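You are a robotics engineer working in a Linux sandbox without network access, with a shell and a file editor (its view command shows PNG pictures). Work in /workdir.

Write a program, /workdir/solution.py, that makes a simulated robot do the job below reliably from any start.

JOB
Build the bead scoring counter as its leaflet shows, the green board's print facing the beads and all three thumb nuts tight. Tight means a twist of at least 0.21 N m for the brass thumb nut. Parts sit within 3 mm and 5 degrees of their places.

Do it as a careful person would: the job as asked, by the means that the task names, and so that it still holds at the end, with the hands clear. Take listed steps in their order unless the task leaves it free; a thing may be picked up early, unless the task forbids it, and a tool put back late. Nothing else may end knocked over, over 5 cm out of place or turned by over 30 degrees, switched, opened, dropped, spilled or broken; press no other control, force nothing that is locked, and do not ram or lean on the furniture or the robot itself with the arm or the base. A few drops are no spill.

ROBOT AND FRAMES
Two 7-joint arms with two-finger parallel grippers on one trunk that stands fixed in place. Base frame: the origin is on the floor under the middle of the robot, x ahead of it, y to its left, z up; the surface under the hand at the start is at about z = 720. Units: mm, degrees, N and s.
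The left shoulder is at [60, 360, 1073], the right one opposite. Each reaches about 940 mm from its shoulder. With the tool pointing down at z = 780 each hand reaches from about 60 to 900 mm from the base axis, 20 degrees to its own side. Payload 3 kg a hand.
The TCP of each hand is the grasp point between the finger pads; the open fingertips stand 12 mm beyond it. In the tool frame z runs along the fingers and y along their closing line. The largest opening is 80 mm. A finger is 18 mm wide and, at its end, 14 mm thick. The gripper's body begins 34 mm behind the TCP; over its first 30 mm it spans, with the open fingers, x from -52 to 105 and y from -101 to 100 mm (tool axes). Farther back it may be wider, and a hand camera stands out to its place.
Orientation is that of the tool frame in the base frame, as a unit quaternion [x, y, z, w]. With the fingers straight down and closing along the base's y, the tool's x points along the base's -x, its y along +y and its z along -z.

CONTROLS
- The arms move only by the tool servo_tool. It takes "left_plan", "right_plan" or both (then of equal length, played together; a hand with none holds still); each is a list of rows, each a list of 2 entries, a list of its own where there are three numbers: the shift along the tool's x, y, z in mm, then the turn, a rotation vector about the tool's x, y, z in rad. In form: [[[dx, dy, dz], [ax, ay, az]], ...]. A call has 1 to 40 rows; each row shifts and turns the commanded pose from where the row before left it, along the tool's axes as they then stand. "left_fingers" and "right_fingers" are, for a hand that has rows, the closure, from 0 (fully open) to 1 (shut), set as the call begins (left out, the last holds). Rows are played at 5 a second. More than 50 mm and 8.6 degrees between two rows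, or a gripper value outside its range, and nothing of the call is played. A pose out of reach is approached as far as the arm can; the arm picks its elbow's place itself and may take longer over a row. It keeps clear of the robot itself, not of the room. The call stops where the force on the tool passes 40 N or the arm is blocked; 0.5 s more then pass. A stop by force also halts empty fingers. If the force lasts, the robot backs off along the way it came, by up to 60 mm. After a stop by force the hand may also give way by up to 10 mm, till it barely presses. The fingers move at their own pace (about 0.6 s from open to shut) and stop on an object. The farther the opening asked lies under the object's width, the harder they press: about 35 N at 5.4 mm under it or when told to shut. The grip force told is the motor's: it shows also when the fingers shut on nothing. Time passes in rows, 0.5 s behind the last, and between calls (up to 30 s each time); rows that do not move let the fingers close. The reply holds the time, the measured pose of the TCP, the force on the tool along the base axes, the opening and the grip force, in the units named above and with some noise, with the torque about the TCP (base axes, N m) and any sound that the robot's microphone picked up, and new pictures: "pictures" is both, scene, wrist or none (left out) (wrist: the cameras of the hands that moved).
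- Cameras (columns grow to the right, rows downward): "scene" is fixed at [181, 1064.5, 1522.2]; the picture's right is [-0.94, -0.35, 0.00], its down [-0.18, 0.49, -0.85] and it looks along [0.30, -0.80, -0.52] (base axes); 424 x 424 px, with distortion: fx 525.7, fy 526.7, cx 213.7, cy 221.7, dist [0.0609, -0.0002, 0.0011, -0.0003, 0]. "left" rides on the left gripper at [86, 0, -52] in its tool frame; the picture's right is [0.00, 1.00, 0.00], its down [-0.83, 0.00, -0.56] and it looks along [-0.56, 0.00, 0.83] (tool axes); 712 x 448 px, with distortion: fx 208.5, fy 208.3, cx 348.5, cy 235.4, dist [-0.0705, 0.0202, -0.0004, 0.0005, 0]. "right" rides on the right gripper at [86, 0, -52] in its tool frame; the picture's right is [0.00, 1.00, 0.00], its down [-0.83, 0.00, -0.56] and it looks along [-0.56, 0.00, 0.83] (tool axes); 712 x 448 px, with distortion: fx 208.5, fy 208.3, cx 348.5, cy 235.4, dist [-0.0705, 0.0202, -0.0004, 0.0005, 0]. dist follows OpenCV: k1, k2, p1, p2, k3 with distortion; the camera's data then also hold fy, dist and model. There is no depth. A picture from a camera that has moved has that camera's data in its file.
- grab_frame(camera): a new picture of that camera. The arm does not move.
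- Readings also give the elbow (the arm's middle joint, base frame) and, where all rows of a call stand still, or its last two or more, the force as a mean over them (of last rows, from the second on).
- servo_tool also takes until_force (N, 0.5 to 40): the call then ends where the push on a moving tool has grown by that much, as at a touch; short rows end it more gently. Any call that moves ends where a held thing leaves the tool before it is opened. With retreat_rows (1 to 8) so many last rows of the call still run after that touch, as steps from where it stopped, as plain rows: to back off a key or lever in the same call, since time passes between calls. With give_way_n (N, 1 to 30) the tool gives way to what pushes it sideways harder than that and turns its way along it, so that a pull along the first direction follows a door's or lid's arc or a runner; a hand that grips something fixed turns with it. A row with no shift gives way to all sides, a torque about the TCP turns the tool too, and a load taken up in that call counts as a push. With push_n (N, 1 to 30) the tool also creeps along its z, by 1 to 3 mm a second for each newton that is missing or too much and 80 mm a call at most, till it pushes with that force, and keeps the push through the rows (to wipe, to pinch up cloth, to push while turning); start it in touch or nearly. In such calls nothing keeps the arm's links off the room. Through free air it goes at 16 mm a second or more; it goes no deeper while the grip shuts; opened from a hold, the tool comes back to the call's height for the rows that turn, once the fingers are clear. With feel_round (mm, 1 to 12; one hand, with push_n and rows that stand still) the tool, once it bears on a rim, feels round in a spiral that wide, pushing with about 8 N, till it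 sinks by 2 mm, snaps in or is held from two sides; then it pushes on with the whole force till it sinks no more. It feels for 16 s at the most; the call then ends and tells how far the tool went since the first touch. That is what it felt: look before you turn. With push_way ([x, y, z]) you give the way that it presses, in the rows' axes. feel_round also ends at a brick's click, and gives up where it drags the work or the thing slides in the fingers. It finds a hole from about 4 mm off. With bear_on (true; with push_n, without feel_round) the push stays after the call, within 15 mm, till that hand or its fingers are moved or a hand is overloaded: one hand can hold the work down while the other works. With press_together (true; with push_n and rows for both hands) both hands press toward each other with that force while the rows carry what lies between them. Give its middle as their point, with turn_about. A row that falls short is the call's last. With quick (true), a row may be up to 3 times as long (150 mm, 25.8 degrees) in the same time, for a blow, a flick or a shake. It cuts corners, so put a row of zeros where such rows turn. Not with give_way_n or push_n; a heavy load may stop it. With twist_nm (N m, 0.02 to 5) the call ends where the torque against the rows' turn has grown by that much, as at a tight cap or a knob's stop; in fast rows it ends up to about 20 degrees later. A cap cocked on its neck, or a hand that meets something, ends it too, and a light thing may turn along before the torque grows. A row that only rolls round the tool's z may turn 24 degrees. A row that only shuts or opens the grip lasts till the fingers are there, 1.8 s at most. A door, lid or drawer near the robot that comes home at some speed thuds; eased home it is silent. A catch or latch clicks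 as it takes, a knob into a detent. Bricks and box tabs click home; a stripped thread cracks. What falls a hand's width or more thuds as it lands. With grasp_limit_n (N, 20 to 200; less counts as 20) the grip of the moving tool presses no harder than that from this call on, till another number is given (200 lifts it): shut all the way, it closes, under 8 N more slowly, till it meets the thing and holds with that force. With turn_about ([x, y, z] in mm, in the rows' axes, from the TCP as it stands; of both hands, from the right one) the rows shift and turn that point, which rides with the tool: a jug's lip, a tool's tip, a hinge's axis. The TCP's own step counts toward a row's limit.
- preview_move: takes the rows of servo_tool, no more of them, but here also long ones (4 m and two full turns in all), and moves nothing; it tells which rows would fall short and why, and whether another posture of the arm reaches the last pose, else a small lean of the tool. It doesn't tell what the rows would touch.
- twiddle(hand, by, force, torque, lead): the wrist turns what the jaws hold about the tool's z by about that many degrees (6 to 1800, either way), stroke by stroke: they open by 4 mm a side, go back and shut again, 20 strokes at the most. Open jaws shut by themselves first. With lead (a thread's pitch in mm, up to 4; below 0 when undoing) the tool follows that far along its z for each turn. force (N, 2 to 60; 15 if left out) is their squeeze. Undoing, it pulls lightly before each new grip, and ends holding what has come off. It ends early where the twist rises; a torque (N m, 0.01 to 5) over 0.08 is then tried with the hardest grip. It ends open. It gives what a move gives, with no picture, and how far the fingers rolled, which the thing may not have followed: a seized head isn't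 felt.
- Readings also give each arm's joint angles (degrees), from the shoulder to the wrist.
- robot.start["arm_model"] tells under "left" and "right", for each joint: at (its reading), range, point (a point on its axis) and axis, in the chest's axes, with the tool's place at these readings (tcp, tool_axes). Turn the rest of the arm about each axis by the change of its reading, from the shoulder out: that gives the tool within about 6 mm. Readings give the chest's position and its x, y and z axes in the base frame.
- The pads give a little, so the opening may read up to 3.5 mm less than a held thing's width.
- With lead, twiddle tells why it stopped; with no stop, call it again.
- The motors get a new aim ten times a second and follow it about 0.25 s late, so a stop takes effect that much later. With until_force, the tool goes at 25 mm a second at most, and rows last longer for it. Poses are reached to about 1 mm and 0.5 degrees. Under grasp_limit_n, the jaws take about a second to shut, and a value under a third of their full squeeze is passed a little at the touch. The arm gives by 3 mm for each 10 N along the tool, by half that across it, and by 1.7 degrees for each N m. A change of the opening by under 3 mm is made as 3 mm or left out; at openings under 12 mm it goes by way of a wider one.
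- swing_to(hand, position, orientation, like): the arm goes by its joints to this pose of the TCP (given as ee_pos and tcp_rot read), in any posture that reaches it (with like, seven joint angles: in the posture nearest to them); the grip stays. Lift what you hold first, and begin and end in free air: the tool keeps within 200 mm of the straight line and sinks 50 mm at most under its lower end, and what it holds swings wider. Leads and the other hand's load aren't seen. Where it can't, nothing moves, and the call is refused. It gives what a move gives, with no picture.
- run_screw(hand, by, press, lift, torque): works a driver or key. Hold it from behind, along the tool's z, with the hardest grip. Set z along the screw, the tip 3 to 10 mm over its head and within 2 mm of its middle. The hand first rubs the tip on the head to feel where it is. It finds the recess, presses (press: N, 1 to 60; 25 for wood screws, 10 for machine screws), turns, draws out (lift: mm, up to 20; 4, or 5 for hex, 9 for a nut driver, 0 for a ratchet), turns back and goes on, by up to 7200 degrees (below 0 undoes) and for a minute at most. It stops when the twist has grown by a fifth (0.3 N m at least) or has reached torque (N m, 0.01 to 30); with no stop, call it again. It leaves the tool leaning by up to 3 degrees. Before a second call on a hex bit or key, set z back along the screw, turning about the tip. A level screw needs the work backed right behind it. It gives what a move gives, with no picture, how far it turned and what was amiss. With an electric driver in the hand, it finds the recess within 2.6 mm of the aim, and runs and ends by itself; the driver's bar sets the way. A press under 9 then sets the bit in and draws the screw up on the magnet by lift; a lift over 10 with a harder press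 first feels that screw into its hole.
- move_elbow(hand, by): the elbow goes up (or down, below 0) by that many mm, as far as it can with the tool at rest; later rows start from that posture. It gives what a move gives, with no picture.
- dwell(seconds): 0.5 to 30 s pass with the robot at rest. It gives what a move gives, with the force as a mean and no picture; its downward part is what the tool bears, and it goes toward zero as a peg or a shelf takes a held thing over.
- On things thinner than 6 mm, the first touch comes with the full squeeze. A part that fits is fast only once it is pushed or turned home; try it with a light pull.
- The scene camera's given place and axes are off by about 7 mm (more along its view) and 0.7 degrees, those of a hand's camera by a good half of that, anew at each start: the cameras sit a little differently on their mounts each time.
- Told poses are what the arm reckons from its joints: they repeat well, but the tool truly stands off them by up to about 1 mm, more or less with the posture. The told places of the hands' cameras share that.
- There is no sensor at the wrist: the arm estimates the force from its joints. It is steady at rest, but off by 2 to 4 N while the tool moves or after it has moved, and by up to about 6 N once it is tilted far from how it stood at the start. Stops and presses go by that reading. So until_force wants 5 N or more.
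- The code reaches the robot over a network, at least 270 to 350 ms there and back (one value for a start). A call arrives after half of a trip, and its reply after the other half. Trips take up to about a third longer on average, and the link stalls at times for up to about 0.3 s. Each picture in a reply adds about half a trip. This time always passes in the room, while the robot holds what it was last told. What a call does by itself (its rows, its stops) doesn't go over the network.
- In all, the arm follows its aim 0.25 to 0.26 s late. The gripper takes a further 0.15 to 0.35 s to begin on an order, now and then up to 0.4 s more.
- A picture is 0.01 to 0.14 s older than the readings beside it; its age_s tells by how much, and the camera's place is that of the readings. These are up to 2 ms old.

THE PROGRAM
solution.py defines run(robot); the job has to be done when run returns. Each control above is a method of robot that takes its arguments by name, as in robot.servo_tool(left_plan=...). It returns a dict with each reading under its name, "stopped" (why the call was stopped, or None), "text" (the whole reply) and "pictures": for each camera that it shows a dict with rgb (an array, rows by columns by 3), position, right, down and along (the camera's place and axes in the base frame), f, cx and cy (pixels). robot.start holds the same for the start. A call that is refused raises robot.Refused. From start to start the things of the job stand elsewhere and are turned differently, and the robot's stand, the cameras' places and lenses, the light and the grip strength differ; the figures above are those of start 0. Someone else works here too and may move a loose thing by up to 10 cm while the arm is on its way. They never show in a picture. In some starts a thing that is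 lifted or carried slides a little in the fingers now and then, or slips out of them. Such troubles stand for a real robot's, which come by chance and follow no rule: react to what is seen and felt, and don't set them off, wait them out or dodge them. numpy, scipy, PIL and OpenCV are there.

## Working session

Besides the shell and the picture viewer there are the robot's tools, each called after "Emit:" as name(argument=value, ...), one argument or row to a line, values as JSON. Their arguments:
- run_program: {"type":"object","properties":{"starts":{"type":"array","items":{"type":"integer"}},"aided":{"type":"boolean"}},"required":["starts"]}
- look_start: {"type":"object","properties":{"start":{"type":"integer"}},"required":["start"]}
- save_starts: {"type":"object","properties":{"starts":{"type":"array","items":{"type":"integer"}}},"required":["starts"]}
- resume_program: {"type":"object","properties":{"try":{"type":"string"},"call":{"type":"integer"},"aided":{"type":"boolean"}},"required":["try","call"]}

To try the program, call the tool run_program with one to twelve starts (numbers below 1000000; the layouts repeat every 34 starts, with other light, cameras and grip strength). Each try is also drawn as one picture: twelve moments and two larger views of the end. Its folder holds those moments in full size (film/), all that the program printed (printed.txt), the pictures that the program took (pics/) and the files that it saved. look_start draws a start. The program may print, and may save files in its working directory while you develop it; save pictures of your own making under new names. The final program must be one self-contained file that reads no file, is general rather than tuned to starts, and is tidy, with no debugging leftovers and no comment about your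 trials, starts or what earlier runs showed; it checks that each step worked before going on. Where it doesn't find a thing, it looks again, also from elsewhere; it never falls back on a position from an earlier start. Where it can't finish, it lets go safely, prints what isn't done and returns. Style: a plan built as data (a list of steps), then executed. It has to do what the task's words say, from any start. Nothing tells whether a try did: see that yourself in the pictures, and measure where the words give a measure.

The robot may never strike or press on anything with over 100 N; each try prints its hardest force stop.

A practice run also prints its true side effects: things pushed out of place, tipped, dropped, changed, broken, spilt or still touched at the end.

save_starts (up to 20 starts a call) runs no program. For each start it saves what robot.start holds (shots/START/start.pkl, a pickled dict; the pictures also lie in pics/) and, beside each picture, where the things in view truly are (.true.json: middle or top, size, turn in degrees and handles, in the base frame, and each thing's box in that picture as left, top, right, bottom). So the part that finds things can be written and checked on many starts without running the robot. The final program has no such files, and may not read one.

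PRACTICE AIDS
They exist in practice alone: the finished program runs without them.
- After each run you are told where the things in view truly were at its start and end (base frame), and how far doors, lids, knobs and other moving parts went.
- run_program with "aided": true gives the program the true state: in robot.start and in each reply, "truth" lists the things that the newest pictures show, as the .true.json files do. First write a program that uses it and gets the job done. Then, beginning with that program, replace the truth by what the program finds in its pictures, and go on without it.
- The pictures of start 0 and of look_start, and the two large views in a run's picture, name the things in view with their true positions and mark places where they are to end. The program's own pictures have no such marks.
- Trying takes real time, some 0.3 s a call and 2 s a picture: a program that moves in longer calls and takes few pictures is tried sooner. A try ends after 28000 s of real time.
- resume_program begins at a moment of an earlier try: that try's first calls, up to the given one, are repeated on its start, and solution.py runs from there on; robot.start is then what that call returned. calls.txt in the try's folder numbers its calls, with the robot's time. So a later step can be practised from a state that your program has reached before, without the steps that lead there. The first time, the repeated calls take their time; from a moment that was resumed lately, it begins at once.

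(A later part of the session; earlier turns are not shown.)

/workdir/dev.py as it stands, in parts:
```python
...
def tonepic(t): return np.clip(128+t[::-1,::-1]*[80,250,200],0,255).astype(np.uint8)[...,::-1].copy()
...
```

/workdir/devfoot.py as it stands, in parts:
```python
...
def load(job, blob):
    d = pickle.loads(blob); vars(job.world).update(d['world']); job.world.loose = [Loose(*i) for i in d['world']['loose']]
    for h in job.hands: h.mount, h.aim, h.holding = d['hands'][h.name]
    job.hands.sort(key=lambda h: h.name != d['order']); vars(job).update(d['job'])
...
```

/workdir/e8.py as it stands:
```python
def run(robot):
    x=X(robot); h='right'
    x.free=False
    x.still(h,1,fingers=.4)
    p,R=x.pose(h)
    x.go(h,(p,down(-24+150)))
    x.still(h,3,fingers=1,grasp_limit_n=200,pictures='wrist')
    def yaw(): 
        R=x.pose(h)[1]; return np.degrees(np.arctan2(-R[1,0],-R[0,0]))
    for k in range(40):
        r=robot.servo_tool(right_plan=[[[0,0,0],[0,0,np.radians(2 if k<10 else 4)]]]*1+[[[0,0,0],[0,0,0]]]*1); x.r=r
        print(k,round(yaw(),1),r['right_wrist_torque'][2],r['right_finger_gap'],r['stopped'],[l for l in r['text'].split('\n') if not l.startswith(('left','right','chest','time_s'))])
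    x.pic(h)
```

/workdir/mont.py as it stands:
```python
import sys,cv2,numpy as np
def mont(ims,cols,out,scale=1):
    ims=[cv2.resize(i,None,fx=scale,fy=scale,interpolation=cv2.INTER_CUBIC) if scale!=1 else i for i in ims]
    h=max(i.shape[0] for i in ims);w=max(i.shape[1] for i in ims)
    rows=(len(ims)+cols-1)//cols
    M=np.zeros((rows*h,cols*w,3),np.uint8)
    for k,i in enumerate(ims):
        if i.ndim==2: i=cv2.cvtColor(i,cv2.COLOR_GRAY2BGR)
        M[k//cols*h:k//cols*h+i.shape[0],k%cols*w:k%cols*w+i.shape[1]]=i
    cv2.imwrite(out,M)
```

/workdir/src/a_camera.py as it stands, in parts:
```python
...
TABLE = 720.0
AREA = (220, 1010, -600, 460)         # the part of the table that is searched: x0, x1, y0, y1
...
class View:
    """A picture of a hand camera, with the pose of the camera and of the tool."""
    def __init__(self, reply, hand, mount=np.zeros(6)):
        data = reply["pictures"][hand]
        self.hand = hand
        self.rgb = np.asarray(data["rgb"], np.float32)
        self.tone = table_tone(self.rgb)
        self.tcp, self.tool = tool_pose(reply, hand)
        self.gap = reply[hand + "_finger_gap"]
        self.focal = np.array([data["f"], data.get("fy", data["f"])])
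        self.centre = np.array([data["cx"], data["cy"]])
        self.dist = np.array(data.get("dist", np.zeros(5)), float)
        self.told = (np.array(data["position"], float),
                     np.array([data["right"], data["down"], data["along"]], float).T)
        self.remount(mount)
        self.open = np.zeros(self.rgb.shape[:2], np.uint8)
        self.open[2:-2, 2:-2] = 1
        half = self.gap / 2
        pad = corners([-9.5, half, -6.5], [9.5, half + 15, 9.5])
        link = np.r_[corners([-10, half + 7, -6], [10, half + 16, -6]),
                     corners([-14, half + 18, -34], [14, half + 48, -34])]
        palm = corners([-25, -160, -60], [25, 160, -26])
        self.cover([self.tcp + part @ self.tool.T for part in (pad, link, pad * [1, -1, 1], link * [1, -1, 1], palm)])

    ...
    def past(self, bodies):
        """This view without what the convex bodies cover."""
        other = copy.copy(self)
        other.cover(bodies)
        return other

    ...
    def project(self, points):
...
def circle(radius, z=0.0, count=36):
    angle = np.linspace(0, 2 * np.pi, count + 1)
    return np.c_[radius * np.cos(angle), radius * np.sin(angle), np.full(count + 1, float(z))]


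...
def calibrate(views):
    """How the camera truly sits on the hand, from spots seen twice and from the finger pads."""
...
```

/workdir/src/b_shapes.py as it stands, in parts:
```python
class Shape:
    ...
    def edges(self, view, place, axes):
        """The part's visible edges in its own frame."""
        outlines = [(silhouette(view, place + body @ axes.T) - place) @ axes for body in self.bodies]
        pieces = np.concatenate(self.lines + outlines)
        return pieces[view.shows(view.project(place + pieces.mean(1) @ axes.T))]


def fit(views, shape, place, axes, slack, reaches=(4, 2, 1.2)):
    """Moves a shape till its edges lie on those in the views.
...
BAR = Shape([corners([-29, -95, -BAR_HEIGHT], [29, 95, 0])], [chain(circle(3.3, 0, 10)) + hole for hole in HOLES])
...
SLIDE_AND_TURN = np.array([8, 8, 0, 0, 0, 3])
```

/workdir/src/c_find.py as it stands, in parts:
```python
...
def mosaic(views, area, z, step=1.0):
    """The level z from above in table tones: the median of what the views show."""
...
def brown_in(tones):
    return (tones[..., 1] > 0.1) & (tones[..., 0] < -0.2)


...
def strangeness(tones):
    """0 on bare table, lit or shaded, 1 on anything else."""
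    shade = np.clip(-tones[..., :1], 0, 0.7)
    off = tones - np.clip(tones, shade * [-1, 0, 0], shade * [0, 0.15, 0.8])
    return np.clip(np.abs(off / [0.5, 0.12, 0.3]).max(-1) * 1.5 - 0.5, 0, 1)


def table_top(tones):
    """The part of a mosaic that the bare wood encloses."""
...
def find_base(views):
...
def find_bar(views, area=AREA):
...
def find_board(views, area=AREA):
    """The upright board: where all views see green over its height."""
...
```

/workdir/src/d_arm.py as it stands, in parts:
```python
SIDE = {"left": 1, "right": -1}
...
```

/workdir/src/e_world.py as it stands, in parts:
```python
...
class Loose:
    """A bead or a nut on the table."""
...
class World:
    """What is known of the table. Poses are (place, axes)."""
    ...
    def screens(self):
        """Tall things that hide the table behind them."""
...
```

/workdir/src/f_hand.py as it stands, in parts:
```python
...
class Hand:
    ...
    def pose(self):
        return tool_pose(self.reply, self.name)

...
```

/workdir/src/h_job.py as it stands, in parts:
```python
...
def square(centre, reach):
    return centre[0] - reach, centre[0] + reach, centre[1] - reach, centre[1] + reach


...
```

```bash
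cd /workdir && cat src/h_job.py src/z_run.py
```

```text
PARTS = {"white": 4, "yellow": 4, "red": 4, "black": 3, "nut": 3}
HOME_ROD = {"white": 0, "yellow": 1, "red": 2}
# Where each hand looks from at first: x, y toward its own side, height over the table, yaw to that side, pitch.
SURVEY = [(500, 220, 300, 0, -15), (730, 220, 280, 0, -10), (690, 100, 270, 60, 0), (690, 100, 270, -60, 0),
          (690, 100, 270, -130, 0), (600, 0, 265, -20, 20), (540, 30, 280, 0, -15)]
SECOND_SURVEY = [(450, 330, 300, -40, 0), (450, 0, 270, 0, -25), (730, 150, 270, -170, 0), (730, 330, 270, -150, 0)]
# Offsets that are tried in turn where a part lands on a tip instead of going over it.
SEARCH = [(0, 0), (1, 0), (-1, 0), (0.5, 0.9), (-0.5, -0.9), (-0.5, 0.9), (0.5, -0.9), (2, 0), (-2, 0),
          (1.5, 0.9), (-1.5, -0.9), (-1.5, 0.9), (1.5, -0.9), (0, 1.8), (0, -1.8)]
IN_PADS = np.array([0.3, 3, 1.5, 4, 0, 0.2])        # how a part can lie between the pads, its x across them
TIGHT = 0.38                                        # N m, with a reserve for the error of the reading


def carried(pose, before, after):
    """Where a pose goes when it rides along from one pose to another."""
    spin = after[1] @ before[1].T
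    return after[0] + spin @ (pose[0] - before[0]), spin @ pose[1]


def square(centre, reach):
    return centre[0] - reach, centre[0] + reach, centre[1] - reach, centre[1] + reach


class Job:
    """The steps of the job. Each one can be begun again after a Trouble."""

    def __init__(self, robot):
        self.robot, self.world = robot, World()
        self.hands = [Hand(robot, name) for name in SIDE]
        self.left, self.right = self.hands
        self.wanted = dict(PARTS)
        self.calibrated = False

    # Looking

    def use(self, hand):
        """Gives this hand the table to itself."""
        self.hands.sort(key=lambda other: other is not hand)
        if not self.hands[1].holding:
            self.hands[1].park()
        return hand

    def look_round(self, places):
        views = []
        for hand in list(self.hands):
            side, own = self.use(hand).arm.side, []
            for x, y, z, yaw, pitch in places:
                own.append(hand.view(*hand.route(np.array([x, side * y, TABLE + z]), tool_axes(side * yaw, pitch)),
                                     opening=80, step=48))
            if not self.calibrated:
                hand.mount = calibrate(own)
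            views += own
        self.calibrated = True
        return views

    def unscreened(self, views):
        return [view.past(self.world.screens()) for view in views]

    def note_rounds(self, views, area=AREA):
        """Brings the beads and nuts in an area up to date."""
        world, views = self.world, self.unscreened(views)
        unseen = list(world.loose)
        for kind, place, share in find_rounds(views, area):
            known = [item for item in unseen if np.linalg.norm(item.place[:2] - place[:2]) < 15]
            if known:
                unseen.remove(known[0])
                if np.linalg.norm(known[0].place[:2] - place[:2]) > 4 and share > 0.6:
                    known[0].kind, known[0].place = kind, place
            elif share > 0.55 and not world.taken(place, 0):
                world.loose.append(Loose(kind, place))
        for item in unseen:
            face = level(item.place, TABLE + 15) + circle(10)
            near = [view for view in steepest(views, item.place, 3) if view.shows(view.project(face)).all()]
            if (near and area[0] < item.place[0] < area[1] and area[2] < item.place[1] < area[3]
                    and strangeness(tone_at(near, face)) < 0.2 and not judge_round(near, item.place)):
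                world.loose.remove(item)

    def note_board(self, board):
        self.world.board, self.world.stand = board, (level(board[0], TABLE + 20), frame(yaw_of(board[1])))

    def survey(self):
        world, views = self.world, self.look_round(SURVEY)
        world.base, board = find_base(views), find_board(views)
        if not (world.base and board):
            raise Trouble("the frame or the board is not to be seen")
        self.note_board(board)
        world.bar, world.leaflet = find_bar(self.unscreened(views)), find_leaflet(self.unscreened(views), world.base)
        if not world.leaflet:
            raise Trouble("the leaflet is not to be seen")
        world.note_clutter(self.unscreened(views))
        self.note_rounds(views)

    def of_kind(self, kind):
        """The beads or nuts of a kind; where none is known, they are searched for."""
        for places in (None, SECOND_SURVEY, SURVEY):
            if places:
                self.note_rounds(self.look_round(places))
            items = [item for item in self.world.loose if item.kind == kind]
            if items:
                return items
        raise Trouble(f"no {kind} is to be seen")

    # Beads and nuts

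    def pick(self, item, carry):
        """Takes a bead or a nut. Gives its pose and the tool's at that moment."""
        world, hand, opening = self.world, self.use(carry.hand), opening_for(item.kind)
        (place, tool), kind = carry.pick, item.kind
        view = hand.view(*hand.route(level(place, TRAVEL), tool), opening=opening, step=48)
        self.note_rounds([view], square(place, 140))
        place, obstacles = level(item.place, place[2]), world.obstacles(item)
        if item not in world.loose or roomiest(hand, place, [tool], opening, obstacles)[1] < min(carry.room - 2, ENOUGH):
            raise Trouble("things have been moved")
        if hand.arm.room(place[None], tool[None], opening, obstacles, hand.reading("joint angles")[2])[0] < AMPLE:
            hand.lift_elbow()
        found = judge_round([hand.view((place + 55 * UP, tool))], place)
        if not found:
            world.loose.remove(item)
            raise Trouble("it is not there")
        item.kind, item.place = found[:2]
        if item.kind != kind or np.linalg.norm(item.place[:2] - place[:2]) > max(4, carry.room / 2):
            raise Trouble("it is not as it seemed")
        self.descend(hand, level(item.place, place[2]), tool)
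        hand.grip(*((27, 31) if kind == "nut" else (32.5, 37)))
        world.loose.remove(item)
        return (level(hand.pose[0], item.place[2]), frame(lean_and_yaw(tool)[1] + 90)), hand.pose

    def descend(self, hand, place, tool, slack=2.5):
        hand.move((place, tool), step=5, until_force=8)
        if hand.pose[0][2] > place[2] + slack:
            raise Trouble("the hand has met something")

    def set_down(self, hand, item, pose):
        """Leaves the bead or nut in the hand on the table."""
        place, tool = pose
        hand.move(*hand.route(level(place, TRAVEL), tool), step=40)
        hand.move((place + 20 * UP, tool), step=20)
        hand.move((place - UP, tool), step=2, until_force=6)
        hand.release(opening_for(item.kind))
        item.place = level(hand.pose[0], item.place[2])
        self.world.loose.append(item)
        self.note_rounds([hand.view(hand.rise())], square(place, 60))

    def plan_shift(self, world, item, hands):
        side = hands[0].arm.side if len(hands) == 1 else 0
        return plan_carry(world, item, at_spot(world, item, free_spot(world, item, side)), hands)

    def shift(self, item, carry):
        self.pick(item, carry)
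        self.set_down(carry.hand, item, carry.put)

    def awkward(self):
        """The beads and nuts that no hand could take once the parts before them are on the frame."""
        later = {False: self.world.changed(stacks=[4, 4, 4]),
                 True: self.world.changed(stacks=[5, 5, 5], board_in=True, bar_on=True)}
        return [item for item in self.world.loose for world in [later[item.kind == "nut"]]
                if plan_carry(world, item, at_rod(world, HOME_ROD.get(item.kind, 1), item.kind), self.hands).room < ENOUGH
                and self.plan_shift(world, item, self.hands).room < ENOUGH]

    def clear_awkward(self):
        """Brings such parts into the open; for those behind the rods, one hand holds the frame away."""
        world, items = self.world, self.awkward()
        while items:
            holder = [hand for hand in self.hands if hand.holding]
            free = [hand for hand in self.hands if not hand.holding]
            carry, item = max(((self.plan_shift(world, item, free), item) for item in items), key=lambda e: e[0].worth)
            if carry.room >= (LEAST if holder else ENOUGH):
                self.shift(item, carry)
                items = [other for other in items if other is not item and other in world.loose]
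            elif holder:
                self.return_frame(holder[0])
            else:
                away = world.changed(frame_out=True)
                best = max((self.plan_shift(away, item, [hand]) for item in items for hand in free), key=lambda c: c.worth)
                if best.room < max(LEAST, carry.room + 2):
                    break
                self.take_frame(self.left if best.hand is self.right else self.right)
        for hand in [hand for hand in self.hands if hand.holding]:
            self.return_frame(hand)

    def take_frame(self, hand):
        world = self.world
        tools = [tool_axes(yaw, pitch) for pitch in (0, -10, -20) for yaw in (0, 180, 90, 270)]
        (place, tool), room = roomiest(self.use(hand), world.rod(1, SHOULDER + 1), tools, 30,
                                       world.obstacles(0, 1, 2), 0.3 * np.arange(len(tools)))
        if room < LEAST:
            raise Trouble("the frame is out of reach")
        view = hand.view(*hand.route(level(place, TIP + 20), tool), opening=30, step=40)
        base = self.sight_tips([view])
        self.descend(hand, level(base[0], place[2]), tool)
        hand.grip(6, 11)
        self.frame_grip = world.base, hand.pose
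        world.frame_out = True
        hand.move(hand.rise(place[2] + 20), step=2)
        hand.move(hand.rise(), (np.array([430, 330 * hand.arm.side, TRAVEL]), tool), step=20)

    def return_frame(self, hand):
        world, (base, (place, tool)) = self.world, self.frame_grip
        self.use(hand).move((level(place, TRAVEL), tool), step=20)
        corner = world.base[0] + world.base[1] @ [29, 95, -20]
        for x, y in SEARCH[:7]:
            view = hand.view((place + 25 * UP, tool), step=10)
            held = self.sight_frame(view, carried(base, (place, tool), hand.pose))
            seated = carried(hand.pose, held, world.base)
            self.ease_in(hand, seated, corner + [x, y, 0], [
                ((-3, -3, 17), (-1.4, 4.5, 0)), ((-3, -3, 9), (-1.4, 4.5, 0)), ((2, 2, 9), (-1.4, 4.5, 0)),
                ((1.5, 1.5, 9), (0, 0, 0)), ((0, 0, -3), (0, 0, 0))])
            if hand.pose[0][2] < seated[0][2] + 4:
                break
            hand.move(hand.rise(place[2] + 25), step=4)
        else:
            raise Trouble("the frame does not go back into the jig")
        hand.release(30)
        world.frame_out = False
        world.base = fit([hand.view(hand.rise(TIP + 20))], BASE, *world.base, [1, 1, 0, 0, 0, 0.3])[:2]

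    def sight_frame(self, view, expected):
        """The pose of the frame as it hangs from the fingers."""
        drop = np.array([0, 0, SHOULDER - BASE_TOP])
        place, axes, share = fit([view], Shape([], [line - drop for line in FRAME.lines]),
                                 expected[0] + expected[1] @ drop, expected[1], [0.4, 0.4, 1.5, 2, 2, 2], (8, 4, 2, 1.2))
        return (place - axes @ drop, axes) if share > 0.4 else expected

    def ease_in(self, hand, seated, corner, stages):
        """Sets a part into a snug seat corner first. Each stage is a shift of that corner and a tilt about it."""
        axes = self.world.base[1]
        for shift, tilt in stages:
            hand.move(carried(seated, (corner, np.eye(3)), (corner + axes @ shift, turn(axes @ tilt, 1))),
                      step=1.2, angle=0.5, until_force=10)

    def sight_tips(self, views):
        """The pose of the frame that the tips of its rods show."""
        place, axes, share = fit(views, TIPS, *self.world.base, [1.5, 1.5, 0.7, 0, 0, 0.2], (5, 3, 1.5, 1.2))
        return (place, axes) if share > 0.35 else self.world.base

    def put_over_tips(self, hand, shape, grip, hover, index, top, slack, stride):
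        """Lowers a held part over the tips till its origin is at the height top, or within slack of it."""
        held, at = grip
        for x, y in SEARCH:
            view = hand.view(hover, step=20)
            at, held = hand.pose, carried(held, at, hand.pose)
            *held, share = fit([view], shape, *held, IN_PADS, (6, 4, 2, 1.2))
            if share < 0.35:
                raise Trouble("it has turned in the fingers")
            base = self.sight_tips([view.past([held[0] + body @ held[1].T for body in shape.bodies])])
            axes = frame(yaw_of(held[1]))
            if shape is BAR:
                axes = base[1] @ frame(180 * (held[1][:, 0] @ base[1][:, 0] < 0))
            elif degrees_between(axes, held[1]) < 4:
                axes = held[1]
            place, tool = carried(at, held, (level(base[0] + base[1] @ HOLES[index], top) + [stride * x, stride * y, 0], axes))
            hand.move((level(place, hover[0][2] - 4), tool), rest=1, step=15)
            hand.move((place, tool), step=3, until_force=6)
            if hand.pose[0][2] < place[2] + slack:
                return
            hand.move(hand.rise(hover[0][2]), step=8)
        raise Trouble("it does not go over the tip")

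    def bring(self, kind, index):
        """Takes a bead or a nut and lowers it onto a rod. Gives the hand, which still holds it."""
        world = self.world
        for _ in range(2):
            put, carry = at_rod(world, index, kind), Carry()
            for other in self.of_kind(kind):
                if carry.worth < AMPLE:
                    option = plan_carry(world, other, put, self.hands)
                    if option.worth > carry.worth or not carry.hand:
                        carry, item = option, other
            if carry.room >= ENOUGH:
                break
            detour, other = max(((self.plan_shift(world, other, self.hands), other) for other in self.of_kind(kind)),
                                key=lambda entry: entry[0].worth)
            if detour.room < max(LEAST, carry.room + 2):
                break
            self.shift(other, detour)
            carry = Carry()
        if carry.room < LEAST:
            raise Trouble(f"no hand gets at the {kind}")
        grip, hand = self.pick(item, carry), carry.hand
        hover = level(carry.put[0], grip[1][0][2] + TIP + 10 - TABLE), carry.put[1]
        try:
            hand.move(*hand.route(level(hover[0], TRAVEL), hover[1]), step=40)
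            if kind == "nut":
                self.put_over_tips(hand, NUT, grip, hover, index, TIP + 2, 6, 0.9)
            else:
                self.put_over_tips(hand, BEAD, grip, hover, index, SHOULDER - 1, 5, 1.8)
        except Trouble:
            if hand.holding:
                self.set_down(hand, item, at_spot(world, item, free_spot(world, item))(hand, pitch_of(hover[1]))[0])
            raise
        return hand

    def thread_bead(self, colour, index):
        hand = self.bring(colour, index)
        hand.release(44)
        self.world.stacks[index] += 1
        view = hand.view(hand.rise())

    # The board

    def fit_board(self):
        world, hand = self.world, self.use(self.right)
        place = level(world.board[0] - 150 * world.stand[1][:, 0], TRAVEL)
        view = hand.view(*hand.route(place, tool_axes(yaw_of(world.board[1]), 10)), opening=80, step=48)
        *board, share = fit([view], BOARD, *world.board, [4, 4, 1, 0, 1, 2], (8, 4, 2))
        if share < 0.3:
            board = find_board(self.look_round(SURVEY))
            if not board:
                raise Trouble("the board is not to be seen")
        self.note_board(board)
        options = list(itertools.product((2, -2, -5, -8), (31, -31), (-90, 90)))
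        axes = world.stand[1]
        places = [level(board[0], TABLE + 164) + y * axes[:, 1] for _, y, _ in options]
        tools = [axes @ turn([0, 1, 0], lean) @ tool_axes(yaw) for lean, _, yaw in options]
        (place, tool), room = roomiest(hand, places, tools, 30, world.obstacles("board"), 0.3 * np.arange(len(options)))
        if room < LEAST:
            raise Trouble("the board is out of reach")
        view = hand.view(*hand.route(place - 50 * tool[:, 2], tool), opening=30, step=40)
        self.descend(hand, place, tool)
        hand.grip(2, 6)
        up = -tool[:, 2]
        end = np.sign((place - board[0]) @ axes[:, 1])
        held = (hand.pose[0] - up - 31 * end * axes[:, 1], np.c_[np.cross(axes[:, 1], up), axes[:, 1], up])
        at, world.board = hand.pose, None
        hand.move((place + 25 * up, tool), step=3)
        goal = world.seated_board()
        seated = carried(at, held, goal)
        high = TIP + BOARD_HEIGHT + 15
        hand.move((place + 60 * up, tool), (level(place - [60, 0, 0], high), tool), step=20)
        hand.move(*hand.route(level(seated[0] + 12 * goal[1][:, 0], high), seated[1]), step=25)
        watch = level(world.base[0] + world.base[1] @ [-130, 170, 0], TABLE + 210), tool_axes(-48, 28)
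        self.left.move(*self.left.route(*watch), opening=80, step=48)
        corner = goal[0] + goal[1] @ [0, end * BOARD_HALF, -BOARD_HEIGHT]
        tilted, upright = (-3 * end, 4, 0), (-3 * end, 0, 0)
        for x, y in SEARCH[:7]:
            hand.move((seated[0] + 25 * UP + 6 * goal[1][:, 0], seated[1]), step=10)
            at, held = hand.pose, carried(held, at, hand.pose)
            held = self.sight_board(held)
            seated = carried(at, held, goal)
            self.ease_in(hand, seated, corner + [x, 0, y], [
                ((1, -8 * end, 20), tilted), ((-2, -8 * end, 17), tilted), ((-2, -8 * end, 11.3), tilted),
                ((3, -8 * end, 11.3), tilted), ((1, -8 * end, 10), upright), ((0, 2 * end, 10), upright),
                ((0, 2 * end, 10), (0, 0, 0)), ((0, 0, -3), (0, 0, 0))])
            now = self.sight_board(carried(held, at, hand.pose))
            print("board", now[0] - goal[0], degrees_between(now[1], goal[1]), hand.pose[0] - seated[0])
            if hand.pose[0][2] < seated[0][2] + 4:
                break
            hand.move(hand.rise(seated[0][2] + 25), step=4)
        else:
            raise Trouble("the board does not go into the groove")
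        hand.release(20)
        world.board_in = True
        hand.move(hand.rise())
        self.sight_board(goal)

    def sight_board(self, expected):
        view = self.left.view().past([self.world.rod(k, BASE_TOP) + np.r_[circle(19), circle(19, 101)] for k in range(3)])
        place, axes, share = fit([view], BOARD, *expected, [0.3, 6, 4, 4, 0, 0], (8, 4, 2, 1.5))
        print("sight", place - expected[0], np.degrees(Rotation.from_matrix(axes @ expected[1].T).as_rotvec()), share)
        return (place, axes) if share > 0.3 else expected

    # The bar

    def fit_bar(self):
        world = self.world
        if not world.bar:
            world.bar = find_bar(self.unscreened(self.look_round(SURVEY)))
            if not world.bar:
                raise Trouble("the bar is not to be seen")
        carry, obstacles = Carry(), world.obstacles("bar")
        for rank, hand in enumerate(self.hands):
            for pitch in (0, -10, 10, -20, -30):
                start, room = roomiest(hand, level(world.bar[0], TABLE + grasp_height(pitch)),
                                       [world.bar[1] @ tool_axes(yaw, pitch) for yaw in (90, -90)], 74, obstacles)
                end, end_room = roomiest(hand, world.rod(1, SHOULDER + grasp_height(pitch)),
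                                         [world.base[1] @ tool_axes(yaw, pitch) for yaw in (90, -90)], 70,
                                         world.obstacles("bar", "board", 1))
                room = min(room, end_room)
                if room - 0.3 * abs(pitch) - rank > carry.worth:
                    carry = Carry(hand, start, end, room, room - 0.3 * abs(pitch) - rank)
        if carry.room < LEAST:
            raise Trouble("no hand gets at the bar")
        hand, (place, tool) = self.use(carry.hand), carry.pick
        view = hand.view(*hand.route(level(place, TRAVEL), tool), opening=74, step=48)
        before, world.bar = world.bar, find_bar(self.unscreened([view]), square(place, 230))
        if not world.bar or np.linalg.norm(world.bar[0] - before[0]) > 8:
            raise Trouble("the bar has been moved")
        hand.lift_elbow()
        *bar, share = fit([hand.view((place + 70 * UP, tool))], BAR, *world.bar, SLIDE_AND_TURN, (6, 4, 2, 1.2))
        if share < 0.5:
            raise Trouble("the bar has been moved")
        across = (yaw_of(bar[1]) - lean_and_yaw(tool)[1]) % 180 - 90
        self.descend(hand, level(bar[0], place[2]), frame(across) @ tool)
        hand.grip(55, 60.5)
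        grip = (level(hand.pose[0], bar[0][2]), frame(lean_and_yaw(hand.pose[1])[1] + 90)), hand.pose
        world.bar = None
        hover = level(carry.put[0] - 60 * world.base[1][:, 0], place[2] + TIP + 10 - TABLE), carry.put[1]
        hand.move(*hand.route(level(hover[0], TRAVEL), hover[1]), step=25)
        self.put_over_tips(hand, BAR, grip, hover, 1, SHOULDER + BAR_HEIGHT - 3, 6, 0.9)
        hand.release(70)
        world.bar_on = True
        hand.view(hand.rise())

    # The nuts

    def fit_nut(self, index):
        hand = self.bring("nut", index)
        lowest = SHOULDER + BAR_HEIGHT + grasp_height(0)
        for stroke in range(14):
            forward = hand.roll_left(1)
            stopped = hand.roll(forward, twist_nm=0.25)
            print("stroke", forward, stopped, hand.reply["stopped"], hand.reading("wrist_torque"), hand.reading("force"), hand.gap, hand.pose[0])
            if stopped:
                for _ in range(10):
                    if hand.roll_left(1) < 5:
                        break
                    hand.roll(4, rest=2)
                    print("  fine", hand.reading("wrist_torque"), hand.gap)
                    if hand.reading("wrist_torque")[2] > 0.5:
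                        hand.release(40)
                        hand.view(hand.rise())
                        return
            hand.release(40)
            hand.roll(-hand.roll_left(-1))
            hand.move((level(hand.aim[0], max(lowest, hand.aim[0][2] - 0.8 * forward / 360)), hand.aim[1]))
            hand.grip(27, 31)
        raise Trouble("the nut does not draw tight")

    def finish(self):
        for hand in self.hands:
            hand.park()
        hand, base = self.use(self.right), self.world.base
        hand.view(*hand.route(level(base[0] - 130 * base[1][:, 0], TABLE + 200), tool_axes(0, 30)), opening=80, step=40)
        hand.park()

    def recover(self):
        """Takes the hands up out of the way."""
        for hand in self.hands:
            if not hand.holding:
                hand.move(opening=max(hand.gap, 30), rest=1)
                hand.move(hand.rise(), step=15)


@dataclass
class Step:
    name: str
    action: object
    arguments: tuple = ()
    tries: int = 8


RODS = ("left", "middle", "right")
PLAN = [
    Step("find the parts", Job.survey, tries=3),
    Step("bring awkward parts into the open", Job.clear_awkward),
    *[Step(f"{colour} bead {count + 1} on the {RODS[index]} rod", Job.thread_bead, (colour, index))
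      for colour, index in HOME_ROD.items() for count in range(PARTS[colour])],
    *[Step(f"black bead on the {rod} rod", Job.thread_bead, ("black", index)) for index, rod in enumerate(RODS)],
    Step("board in the groove", Job.fit_board),
    Step("bar on the rods", Job.fit_bar),
    *[Step(f"nut tight on the {rod} rod", Job.fit_nut, (index,)) for index, rod in enumerate(RODS)],
    Step("check the counter", Job.finish, tries=2),
]


def attempt(job, step):
    for _ in range(step.tries):
        try:
            step.action(job, *step.arguments)
            return True
        except Trouble as trouble:
            print(f"{step.name}: {trouble}")
            job.recover()
    return False


def run(robot):
    job = Job(robot)
    for number, step in enumerate(PLAN):
        if not attempt(job, step):
            print("Not done:", "; ".join(rest.name for rest in PLAN[number:]))
            return
    print("The counter is built.")
```

```bash
cd /workdir && cat devfoot.py mkdev.py dev.py pr.sh; ls runs/ runs/017_start0 runs/017_start3; cat runs/017_start0/printed.txt | tail -60
```

```text
# ---- development only ----
import pickle, sys, time, base64, traceback
np.set_printoptions(precision=2, suppress=True, linewidth=200)
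class Spy:
    def __init__(s, robot):
        s.r, s.start, s.Refused, s.log, s.n, s.t = robot, robot.start, robot.Refused, [], 0, 0
    def __getattr__(s, name):
        def call(**k):
            r = getattr(s.r, name)(**k); s.n += 1; s.t = r.get('time_s', s.t)
            f, st = sys._getframe(1), []
            while f and f.f_code.co_name not in ('run', 'attempt'): st.append(f.f_code.co_name); f = f.f_back
            d = {a: b for a, b in r.items() if a not in ('pictures', 'truth')}
            d['pictures'] = {h: {a: b for a, b in c.items() if a != 'rgb'} for h, c in (r.get('pictures') or {}).items()}
            d['jpg'] = {h: cv2.imencode('.png', np.asarray(c['rgb'])[..., ::-1])[1] for h, c in (r.get('pictures') or {}).items()}
            s.log.append(dict(n=s.n, name=name, stack=st[::-1], args={a: (len(b) if a.endswith('plan') else b) for a, b in k.items()}, reply=d, step=s.step))
            return r
        return call
def dump(job):
    return pickle.dumps(dict(world=dict(vars(job.world), loose=[(i.kind, i.place) for i in job.world.loose]),
        hands={h.name: (h.mount, h.aim, h.holding) for h in job.hands}, order=job.hands[0].name,
        job={k: v for k, v in vars(job).items() if k not in ('world', 'hands', 'left', 'right', 'robot')}))
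def load(job, blob):
    d = pickle.loads(blob); vars(job.world).update(d['world']); job.world.loose = [Loose(*i) for i in d['world']['loose']]
    for h in job.hands: h.mount, h.aim, h.holding = d['hands'][h.name]
    job.hands.sort(key=lambda h: h.name != d['order']); vars(job).update(d['job'])
RESUME = None
_attempt, _run, _Job = attempt, run, Job
def attempt(job, step):
    spy = job.robot; k = PLAN.index(step)
    if RESUME and k < RESUME[0] or k in SKIP: return True
    if RESUME and k == RESUME[0]: load(job, base64.b64decode(RESUME[1]))
    spy.step = k; spy.states[k] = (spy.n, dump(job)); print(f'## {k} {step.name} call {spy.n} t {spy.t}')
    return _attempt(job, step)
SKIP = ()
def run(robot):
    spy = Spy(robot); spy.states = {}; spy.step = -1
    if RESUME: spy.start = dict(pickle.loads(base64.b64decode(RESUME[2])), **{k: v for k, v in robot.start.items() if k != 'arm_model' and 'ee_pos' not in k and 'tcp_rot' not in k}); spy.now = robot.start
    try: _run(spy)
    except Exception: traceback.print_exc(file=sys.stdout)
    pickle.dump(dict(log=spy.log, states=spy.states, start={k: v for k, v in spy.start.items() if k not in ('pictures', 'truth')}), open('log.pkl', 'wb'))
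if True:
    _init = Hand.__init__
    def __init(self, robot, name):
        _init(self, robot, name)
        if RESUME: self.reply = robot.now
    Hand.__init__ = __init
import sys,glob,pickle,base64
s=''.join(open(f).read() for f in sorted(glob.glob('src/*.py')));foot=open('devfoot.py').read()
for a in sys.argv[1:]:
    if a.startswith('skip='): foot=foot.replace('SKIP = ()','SKIP = '+a[5:])
    elif a.startswith('add='): foot+=open(a[4:]).read()
    else:
        run,k=a.split(':');d=pickle.load(open(glob.glob(f'runs/{run}*/log.pkl')[0],'rb'));n,blob=d['states'][int(k)]
        foot=foot.replace('RESUME = None','RESUME = '+repr((int(k),base64.b64encode(blob),base64.b64encode(pickle.dumps(d['start'])))));print('resume at call',n)
open('solution.py','w').write(s+foot);compile(s+foot,'solution.py','exec')
import glob
for f in sorted(glob.glob('src/*.py')): exec(compile(open(f).read(),f,'exec'))
from data import *
from mont import mont
import sys,time
np.set_printoptions(precision=2,suppress=True,linewidth=170)
M=pickle.load(open('mounts.pkl','rb'))
def views(s): return [View(r,h,M[s,h]) for h,r in survey(s)]
def tonepic(t): return np.clip(128+t[::-1,::-1]*[80,250,200],0,255).astype(np.uint8)[...,::-1].copy()
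def draw(v,uvs,c,half=50,sc=6,txt=''):
    c=np.round(c).astype(int);im=cv2.getRectSubPix(v.rgb.astype(np.uint8),(2*half+1,2*half+1),(float(c[0]),float(c[1])))
    im=cv2.resize((255*(im/255.)**.7).astype(np.uint8)[...,::-1],None,fx=sc,fy=sc,interpolation=cv2.INTER_CUBIC)
    for uv,col in zip(uvs,((0,255,0),(255,0,255),(255,255,0),(0,0,255))):
        for p in uv.reshape(-1,2): cv2.circle(im,tuple(np.round(((p-c+half+.5)*sc-.5)).astype(int).tolist()),1,col,-1)
    im=im[::-1,::-1].copy();cv2.putText(im,txt,(3,14),0,.45,(255,0,0),1);return im
d=$(ls -d runs/* | tail -1); echo $d; date; sed 's/\[*"[a-z]* joints allow a turn about[^"]*"\]*//; s/servo_tool //; s/stop None//' $d/printed.txt; ls $d/pics/*.png | xargs -n1 basename | sed 's/.png//' | tr '\n' ' '
runs/:
003_start0
004_start0
005_start0
006_start0
007_start0
008_start0
009_start0
010_start0
011_start0
012_start1
012_start13
012_start16
012_start7
013_start0
013_start1
013_start12
013_start13
013_start16
013_start19
013_start2
013_start24
013_start3
013_start5
013_start7
013_start8
014_start8
015_start8
016_start16
017_start0
017_start3

runs/017_start0:
calls.txt
film
film.png
log.pkl
pics
printed.txt
solution.py

runs/017_start3:
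calls.txt
film
film.png
log.pkl
pics
printed.txt
solution.py
## 0 find the parts call 0 t 0
## 1 bring awkward parts into the open call 16 t 55.6
## 2 white bead 1 on the left rod call 61 t 233.0
## 3 white bead 2 on the left rod call 71 t 260.1
## 4 white bead 3 on the left rod call 81 t 288.1
## 5 white bead 4 on the left rod call 91 t 315.9
## 6 yellow bead 1 on the middle rod call 101 t 342.7
## 7 yellow bead 2 on the middle rod call 111 t 368.9
## 8 yellow bead 3 on the middle rod call 121 t 395.4
## 9 yellow bead 4 on the middle rod call 131 t 421.3
## 10 red bead 1 on the right rod call 141 t 449.6
## 11 red bead 2 on the right rod call 151 t 483.1
## 12 red bead 3 on the right rod call 161 t 510.1
## 13 red bead 4 on the right rod call 171 t 537.2
## 14 black bead on the left rod call 181 t 566.0
## 15 black bead on the middle rod call 191 t 592.4
## 16 black bead on the right rod call 201 t 620.9
## 17 board in the groove call 211 t 646.5
sight [-0.   -2.98 -2.1 ] [ 0.37  0.   -0.  ] 0.49758654832839966
sight [ 0.    0.41 -1.7 ] [-1.71  0.01 -0.  ] 0.5470102429389954
board [ 0.25  0.75 -3.78] 1.6985042918996835 [ 0.28  0.34 -2.07]
sight [-0.01 -4.13 -4.19] [-0.2  0.   0. ] 0.7083337306976318
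## 18 bar on the rods call 234 t 707.9
bar on the rods: the bar has been moved
bar on the rods: the bar has been moved
bar on the rods: the bar has been moved
bar on the rods: the bar has been moved
bar on the rods: the bar has been moved
bar on the rods: the bar has been moved
bar on the rods: the bar has been moved
bar on the rods: the bar has been moved
Not done: bar on the rods; nut tight on the left rod; nut tight on the middle rod; nut tight on the right rod; check the counter
```

View /workdir/runs/017_start0/film.png

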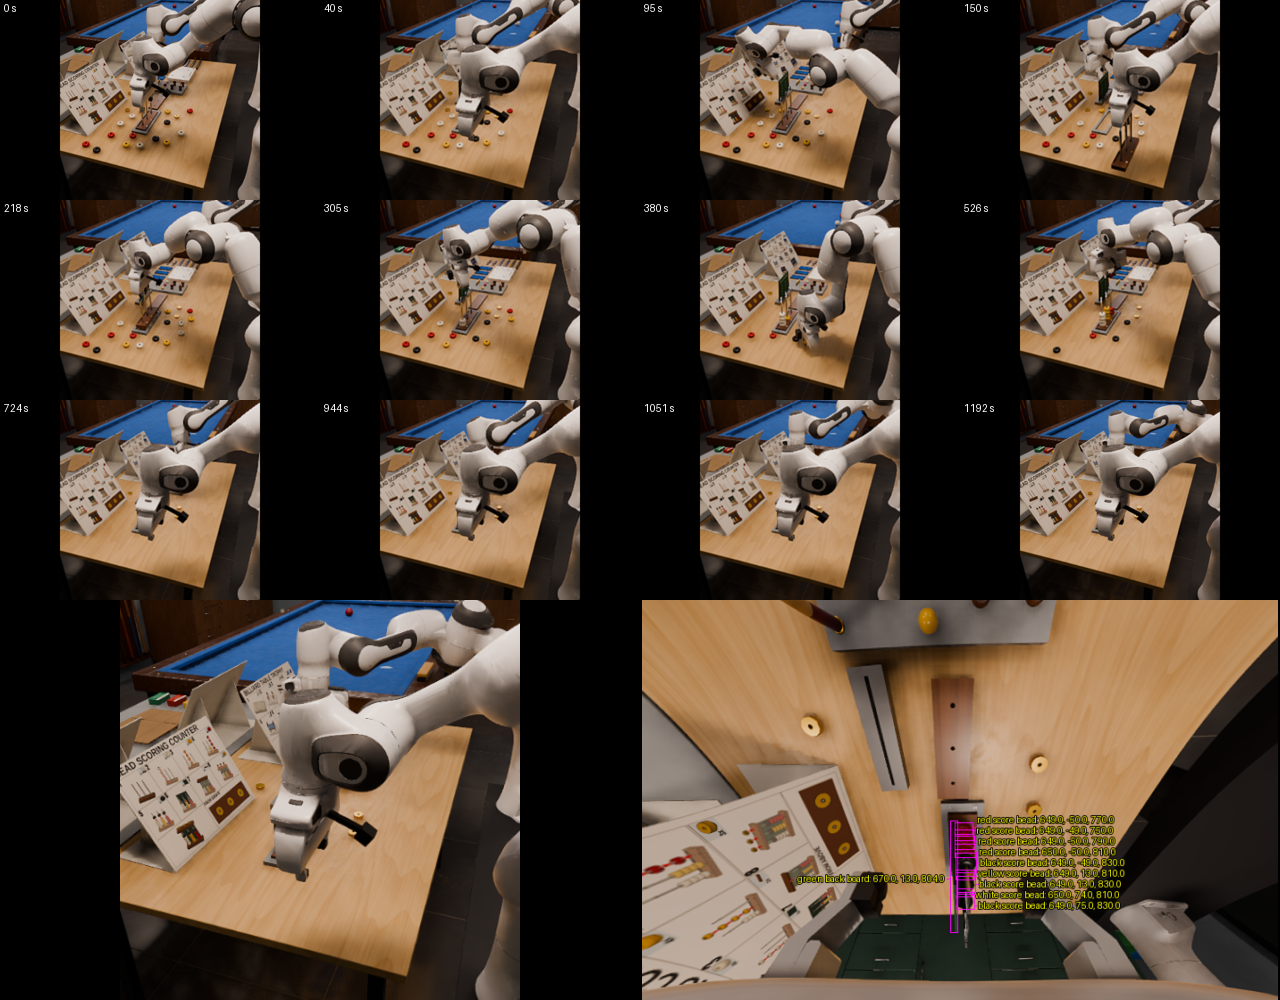

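```bash
cd /workdir && cat data.py mont.py t8.py; head -30 runs/017_start0/calls.txt; cat runs/017_start3/printed.txt; ls shots | head -50; ls runs/017_start0/pics | head
```

```text
import pickle,glob,cv2,numpy as np,json
from scipy.spatial.transform import Rotation as Rot
STARTS=(0,1,2,3,5,7,8,12,13,16,19,24)
def survey(s,run=13):
    d=f'runs/{run:03d}_start{s}'
    log=pickle.load(open(d+'/log.pkl','rb'))
    fs=[f for f in sorted(glob.glob(d+'/pics/*.png')) if not f.split('/')[-1].startswith('000')]
    out=[]
    for (h,r,c),f in zip(log,fs):
        assert h in f
        c=dict(c);c['rgb']=cv2.imread(f)[...,::-1].copy()
        r=dict(r);r['pictures']={h:c}
        out.append((h,r))
    return out
def truth(s):
    T={}
    for f in glob.glob(f'shots/{s%34}/pics/*.true.json'):
        for t in json.load(open(f))['things']:
            T[(t['name'],tuple(t.get('centre',t.get('top',[0]))))]=t
    return list(T.values())
import sys,cv2,numpy as np
def mont(ims,cols,out,scale=1):
    ims=[cv2.resize(i,None,fx=scale,fy=scale,interpolation=cv2.INTER_CUBIC) if scale!=1 else i for i in ims]
    h=max(i.shape[0] for i in ims);w=max(i.shape[1] for i in ims)
    rows=(len(ims)+cols-1)//cols
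    M=np.zeros((rows*h,cols*w,3),np.uint8)
    for k,i in enumerate(ims):
        if i.ndim==2: i=cv2.cvtColor(i,cv2.COLOR_GRAY2BGR)
        M[k//cols*h:k//cols*h+i.shape[0],k%cols*w:k%cols*w+i.shape[1]]=i
    cv2.imwrite(out,M)
from dev import *
R={};ims=[]
for s in STARTS:
    V=views(s);t=time.time();W=World()
    W.base=find_base(V);W.board=find_board(V);V2=[v.past(W.screens()) for v in V]
    W.stand=(level(W.board[0],740),W.board[1])
    W.bar=find_bar(V2);W.leaflet=find_leaflet(V2,W.base);V2=[v.past(W.screens()) for v in V];W.note_clutter(V2)
    F=find_rounds(V2);t2=time.time()-t
    T=truth(s);E=[];rest=[]
    for k,p,sh in F:
        m=[t for t in T if np.linalg.norm(np.array(t['centre'])-p)<12 and t['name'].startswith(k)]
        if m: E.append([*(p-m[0]['centre'])[:2],sh])
        else: rest.append((k,p[:2].round().tolist(),round(sh,2)))
    E=np.array(E);print(s,len(E),E.std(0),E[:,2].min().round(2),len(rest),[r for r in rest if r[0]!='nut' or r[2]<.6],W.bar is None,W.leaflet is None,round(t2))
    W.loose=[Loose(k,p) for k,p,_ in F];R[s]=W.__dict__
    im=np.zeros((800,1100,3),np.uint8)
    for p in W.bare: cv2.circle(im,(int(470-p[1]),int(1020-p[0])),3,(0,120,0),-1)
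    for p in W.obstacles(): cv2.circle(im,(int(470-p[1]),int(1020-p[0])),2,(255,int(min(255,(p[2]-720)*1.5)),100),-1)
    ims.append(im)
pickle.dump(R,open('found.pkl','wb'));mont(ims,4,'v/a.png',.36)
1 3.3 s servo_tool
2 5.1 s servo_tool
3 8.0 s servo_tool
4 11.3 s servo_tool
5 16.0 s servo_tool
6 19.5 s servo_tool
7 24.0 s servo_tool
8 26.7 s servo_tool
9 31.0 s servo_tool
10 34.2 s servo_tool
11 37.1 s servo_tool
12 40.3 s servo_tool
13 45.0 s servo_tool
14 48.5 s servo_tool
15 52.9 s servo_tool
16 55.6 s servo_tool
17 88.9 s servo_tool
18 93.2 s servo_tool
19 95.0 s swing_to
20 97.6 s servo_tool
21 100.9 s servo_tool
22 103.1 s servo_tool
23 109.9 s servo_tool
24 113.2 s servo_tool
25 116.2 s servo_tool
26 117.8 s servo_tool
27 121.0 s servo_tool
28 131.9 s servo_tool
29 134.9 s servo_tool
30 136.6 s servo_tool
## 0 find the parts call 0 t 0
find the parts: the frame or the board is not to be seen
Traceback (most recent call last):
  File "solution.py", line 1419, in attempt
    step.action(job, *step.arguments)
    ~~~~~~~~~~~^^^^^^^^^^^^^^^^^^^^^^
  File "solution.py", line 1035, in survey
    raise Trouble("the frame or the board is not to be seen")
<run_path>.Trouble: the frame or the board is not to be seen

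During handling of the above exception, another exception occurred:

Traceback (most recent call last):
  File "solution.py", line 1473, in run
    try: _run(spy)
         ~~~~^^^^^
  File "solution.py", line 1430, in run
    if not attempt(job, step):
           ~~~~~~~^^^^^^^^^^^
  File "solution.py", line 1468, in attempt
    return _attempt(job, step)
  File "solution.py", line 1423, in attempt
    job.recover()
    ~~~~~~~~~~~^^
  File "solution.py", line 1390, in recover
    hand.move(opening=max(hand.gap, 30), rest=1)
    ~~~~~~~~~^^^^^^^^^^^^^^^^^^^^^^^^^^^^^^^^^^^
  File "solution.py", line 800, in move
    return self.play(rows + [STILL] * rest, **options)
           ~~~~~~~~~^^^^^^^^^^^^^^^^^^^^^^^^^^^^^^^^^^
  File "solution.py", line 769, in play
    self.reply = self.robot.servo_tool(pictures="wrist" if look and first + 40 >= len(rows) else "none",
                 ~~~~~~~~~~~~~~~~~~~~~^^^^^^^^^^^^^^^^^^^^^^^^^^^^^^^^^^^^^^^^^^^^^^^^^^^^^^^^^^^^^^^^^^
  File "solution.py", line 1444, in call
    r = getattr(s.r, name)(**k); s.n += 1; s.t = r.get('time_s', s.t)
Refused: -0.0012499999999999734 is not a number from 0 to 1
0
1
10
11
12
13
14
15
16
17
18
19
2
20
21
22
23
24
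25
26
27
28
29
3
30
31
32
33
4
5
6
7
8
9
000_left.json
000_left.png
000_right.json
000_right.png
000_scene.json
000_scene.png
002_left.json
002_left.png
004_left.json
004_left.png
```

```bash
cd /workdir && cat > lg.py <<'EOF'
from dev import *
import types
class Log:
    def __init__(s, pref):
        s.dir=glob.glob(f'runs/{pref}*')[0] if not glob.glob(f'runs/{pref}') else f'runs/{pref}'
        d=pickle.load(open(s.dir+'/log.pkl','rb')); s.log={e['n']:e for e in d['log']}; s.states=d['states']; s.start=d['start']
    def state(s,k=None):
        d=pickle.loads(s.states[max(s.states) if k is None else k][1]); w=World(); vars(w).update(d['world']); w.loose=[Loose(*i) for i in d['world']['loose']]
        return w,d
    def mount(s,h): return s.state()[1]['hands'][h][0]
    def reply(s,n):
        r=dict(s.log[n]['reply']); r['pictures']={h:dict(c,rgb=cv2.imdecode(r['jpg'][h],1)[...,::-1].copy()) for h,c in r['pictures'].items()}; return r
    def view(s,n,h=None):
        r=s.reply(n); h=h or next(iter(r['pictures'])); return View(r,h,s.mount(h))
    def pics(s,step=None,fn=None): return [n for n,e in s.log.items() if e['reply']['pictures'] and (step is None or e['step']==step) and (fn is None or fn in e['stack'])]
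    def show(s,a,b):
        for n in range(a,b+1):
            if n not in s.log: continue
            e=s.log[n];r=e['reply'];h='left' if 'left_plan' in e['args'] or e['args'].get('hand')=='left' else 'right'
            print(n,round(r['time_s']),'/'.join(x for x in e['stack'] if x not in('play','move'))[-44:],h[0],np.round(r[h+'_ee_pos'],1),'gap',r[h+'_finger_gap'],'F',r[h+'_force'],'T',r[h+'_wrist_torque'],'PIC' if r['pictures'] else '',(r['stopped'] or '')[:50])
def bgr(v): return v.rgb.astype(np.uint8)[...,::-1].copy()
def over(v,shape,pose,col=(0,255,0),im=None):
    im=bgr(v) if im is None else im
    for p in v.project(pose[0]+shape.edges(v,*pose).mean(1)@pose[1].T): cv2.circle(im,tuple(np.round(p).astype(int).tolist()),1,col,-1)
    return im
EOF
cat > t20.py <<'EOF'
from lg import *
L=Log('017_start3');V=[L.view(n) for n in L.pics(0)]
for h in SIDE: print(calibrate([v for v in V if v.hand==h]))
print(find_base(V),find_board(V))
tones,grid=mosaic(V,AREA,TABLE,3.0);top=table_top(tones)
a=[tonepic(tones),(top[::-1,::-1]*255).astype(np.uint8),(strangeness(tones)[::-1,::-1]*255).astype(np.uint8)]
mont(a,3,'v/a.png',1.3)
L=Log('017_start0');W,_=L.state(18);print(W.bar)
P=L.pics(18);print(P[:4]);v=L.view(P[0]).past(W.screens())
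print(find_bar([v],square(W.bar[0],230)),fit([v],BAR,*W.bar,SLIDE_AND_TURN,(6,4,2,1.2)))
tones,grid=mosaic([v],square(W.bar[0],230),734,2.)
mont([over(v,BAR,W.bar),tonepic(tones),(brown_in(tones)[::-1,::-1]*255).astype(np.uint8)],3,'v/b.png')
EOF
python t20.py
```

```text
[-1.2   8.91  7.93 -0.2   0.19 -0.41]
[-0.55 -0.39 -0.57 -0.05  0.02 -0.04]
(array([600.37, -87.62, 740.  ]), array([[ 1., -0.,  0.],
       [ 0.,  1.,  0.],
       [-0., -0.,  1.]])) None
(array([ 666.73, -210.43,  734.  ]), array([[ 1.  ,  0.03,  0.  ],
       [-0.03,  1.  , -0.  ],
       [-0.  ,  0.  ,  1.  ]]))
[236, 241, 242, 243]
None (array([ 666.69, -210.3 ,  734.  ]), array([[ 1.  ,  0.03,  0.  ],
       [-0.03,  1.  , -0.  ],
       [-0.  ,  0.  ,  1.  ]]), 0.8993942141532898)
```

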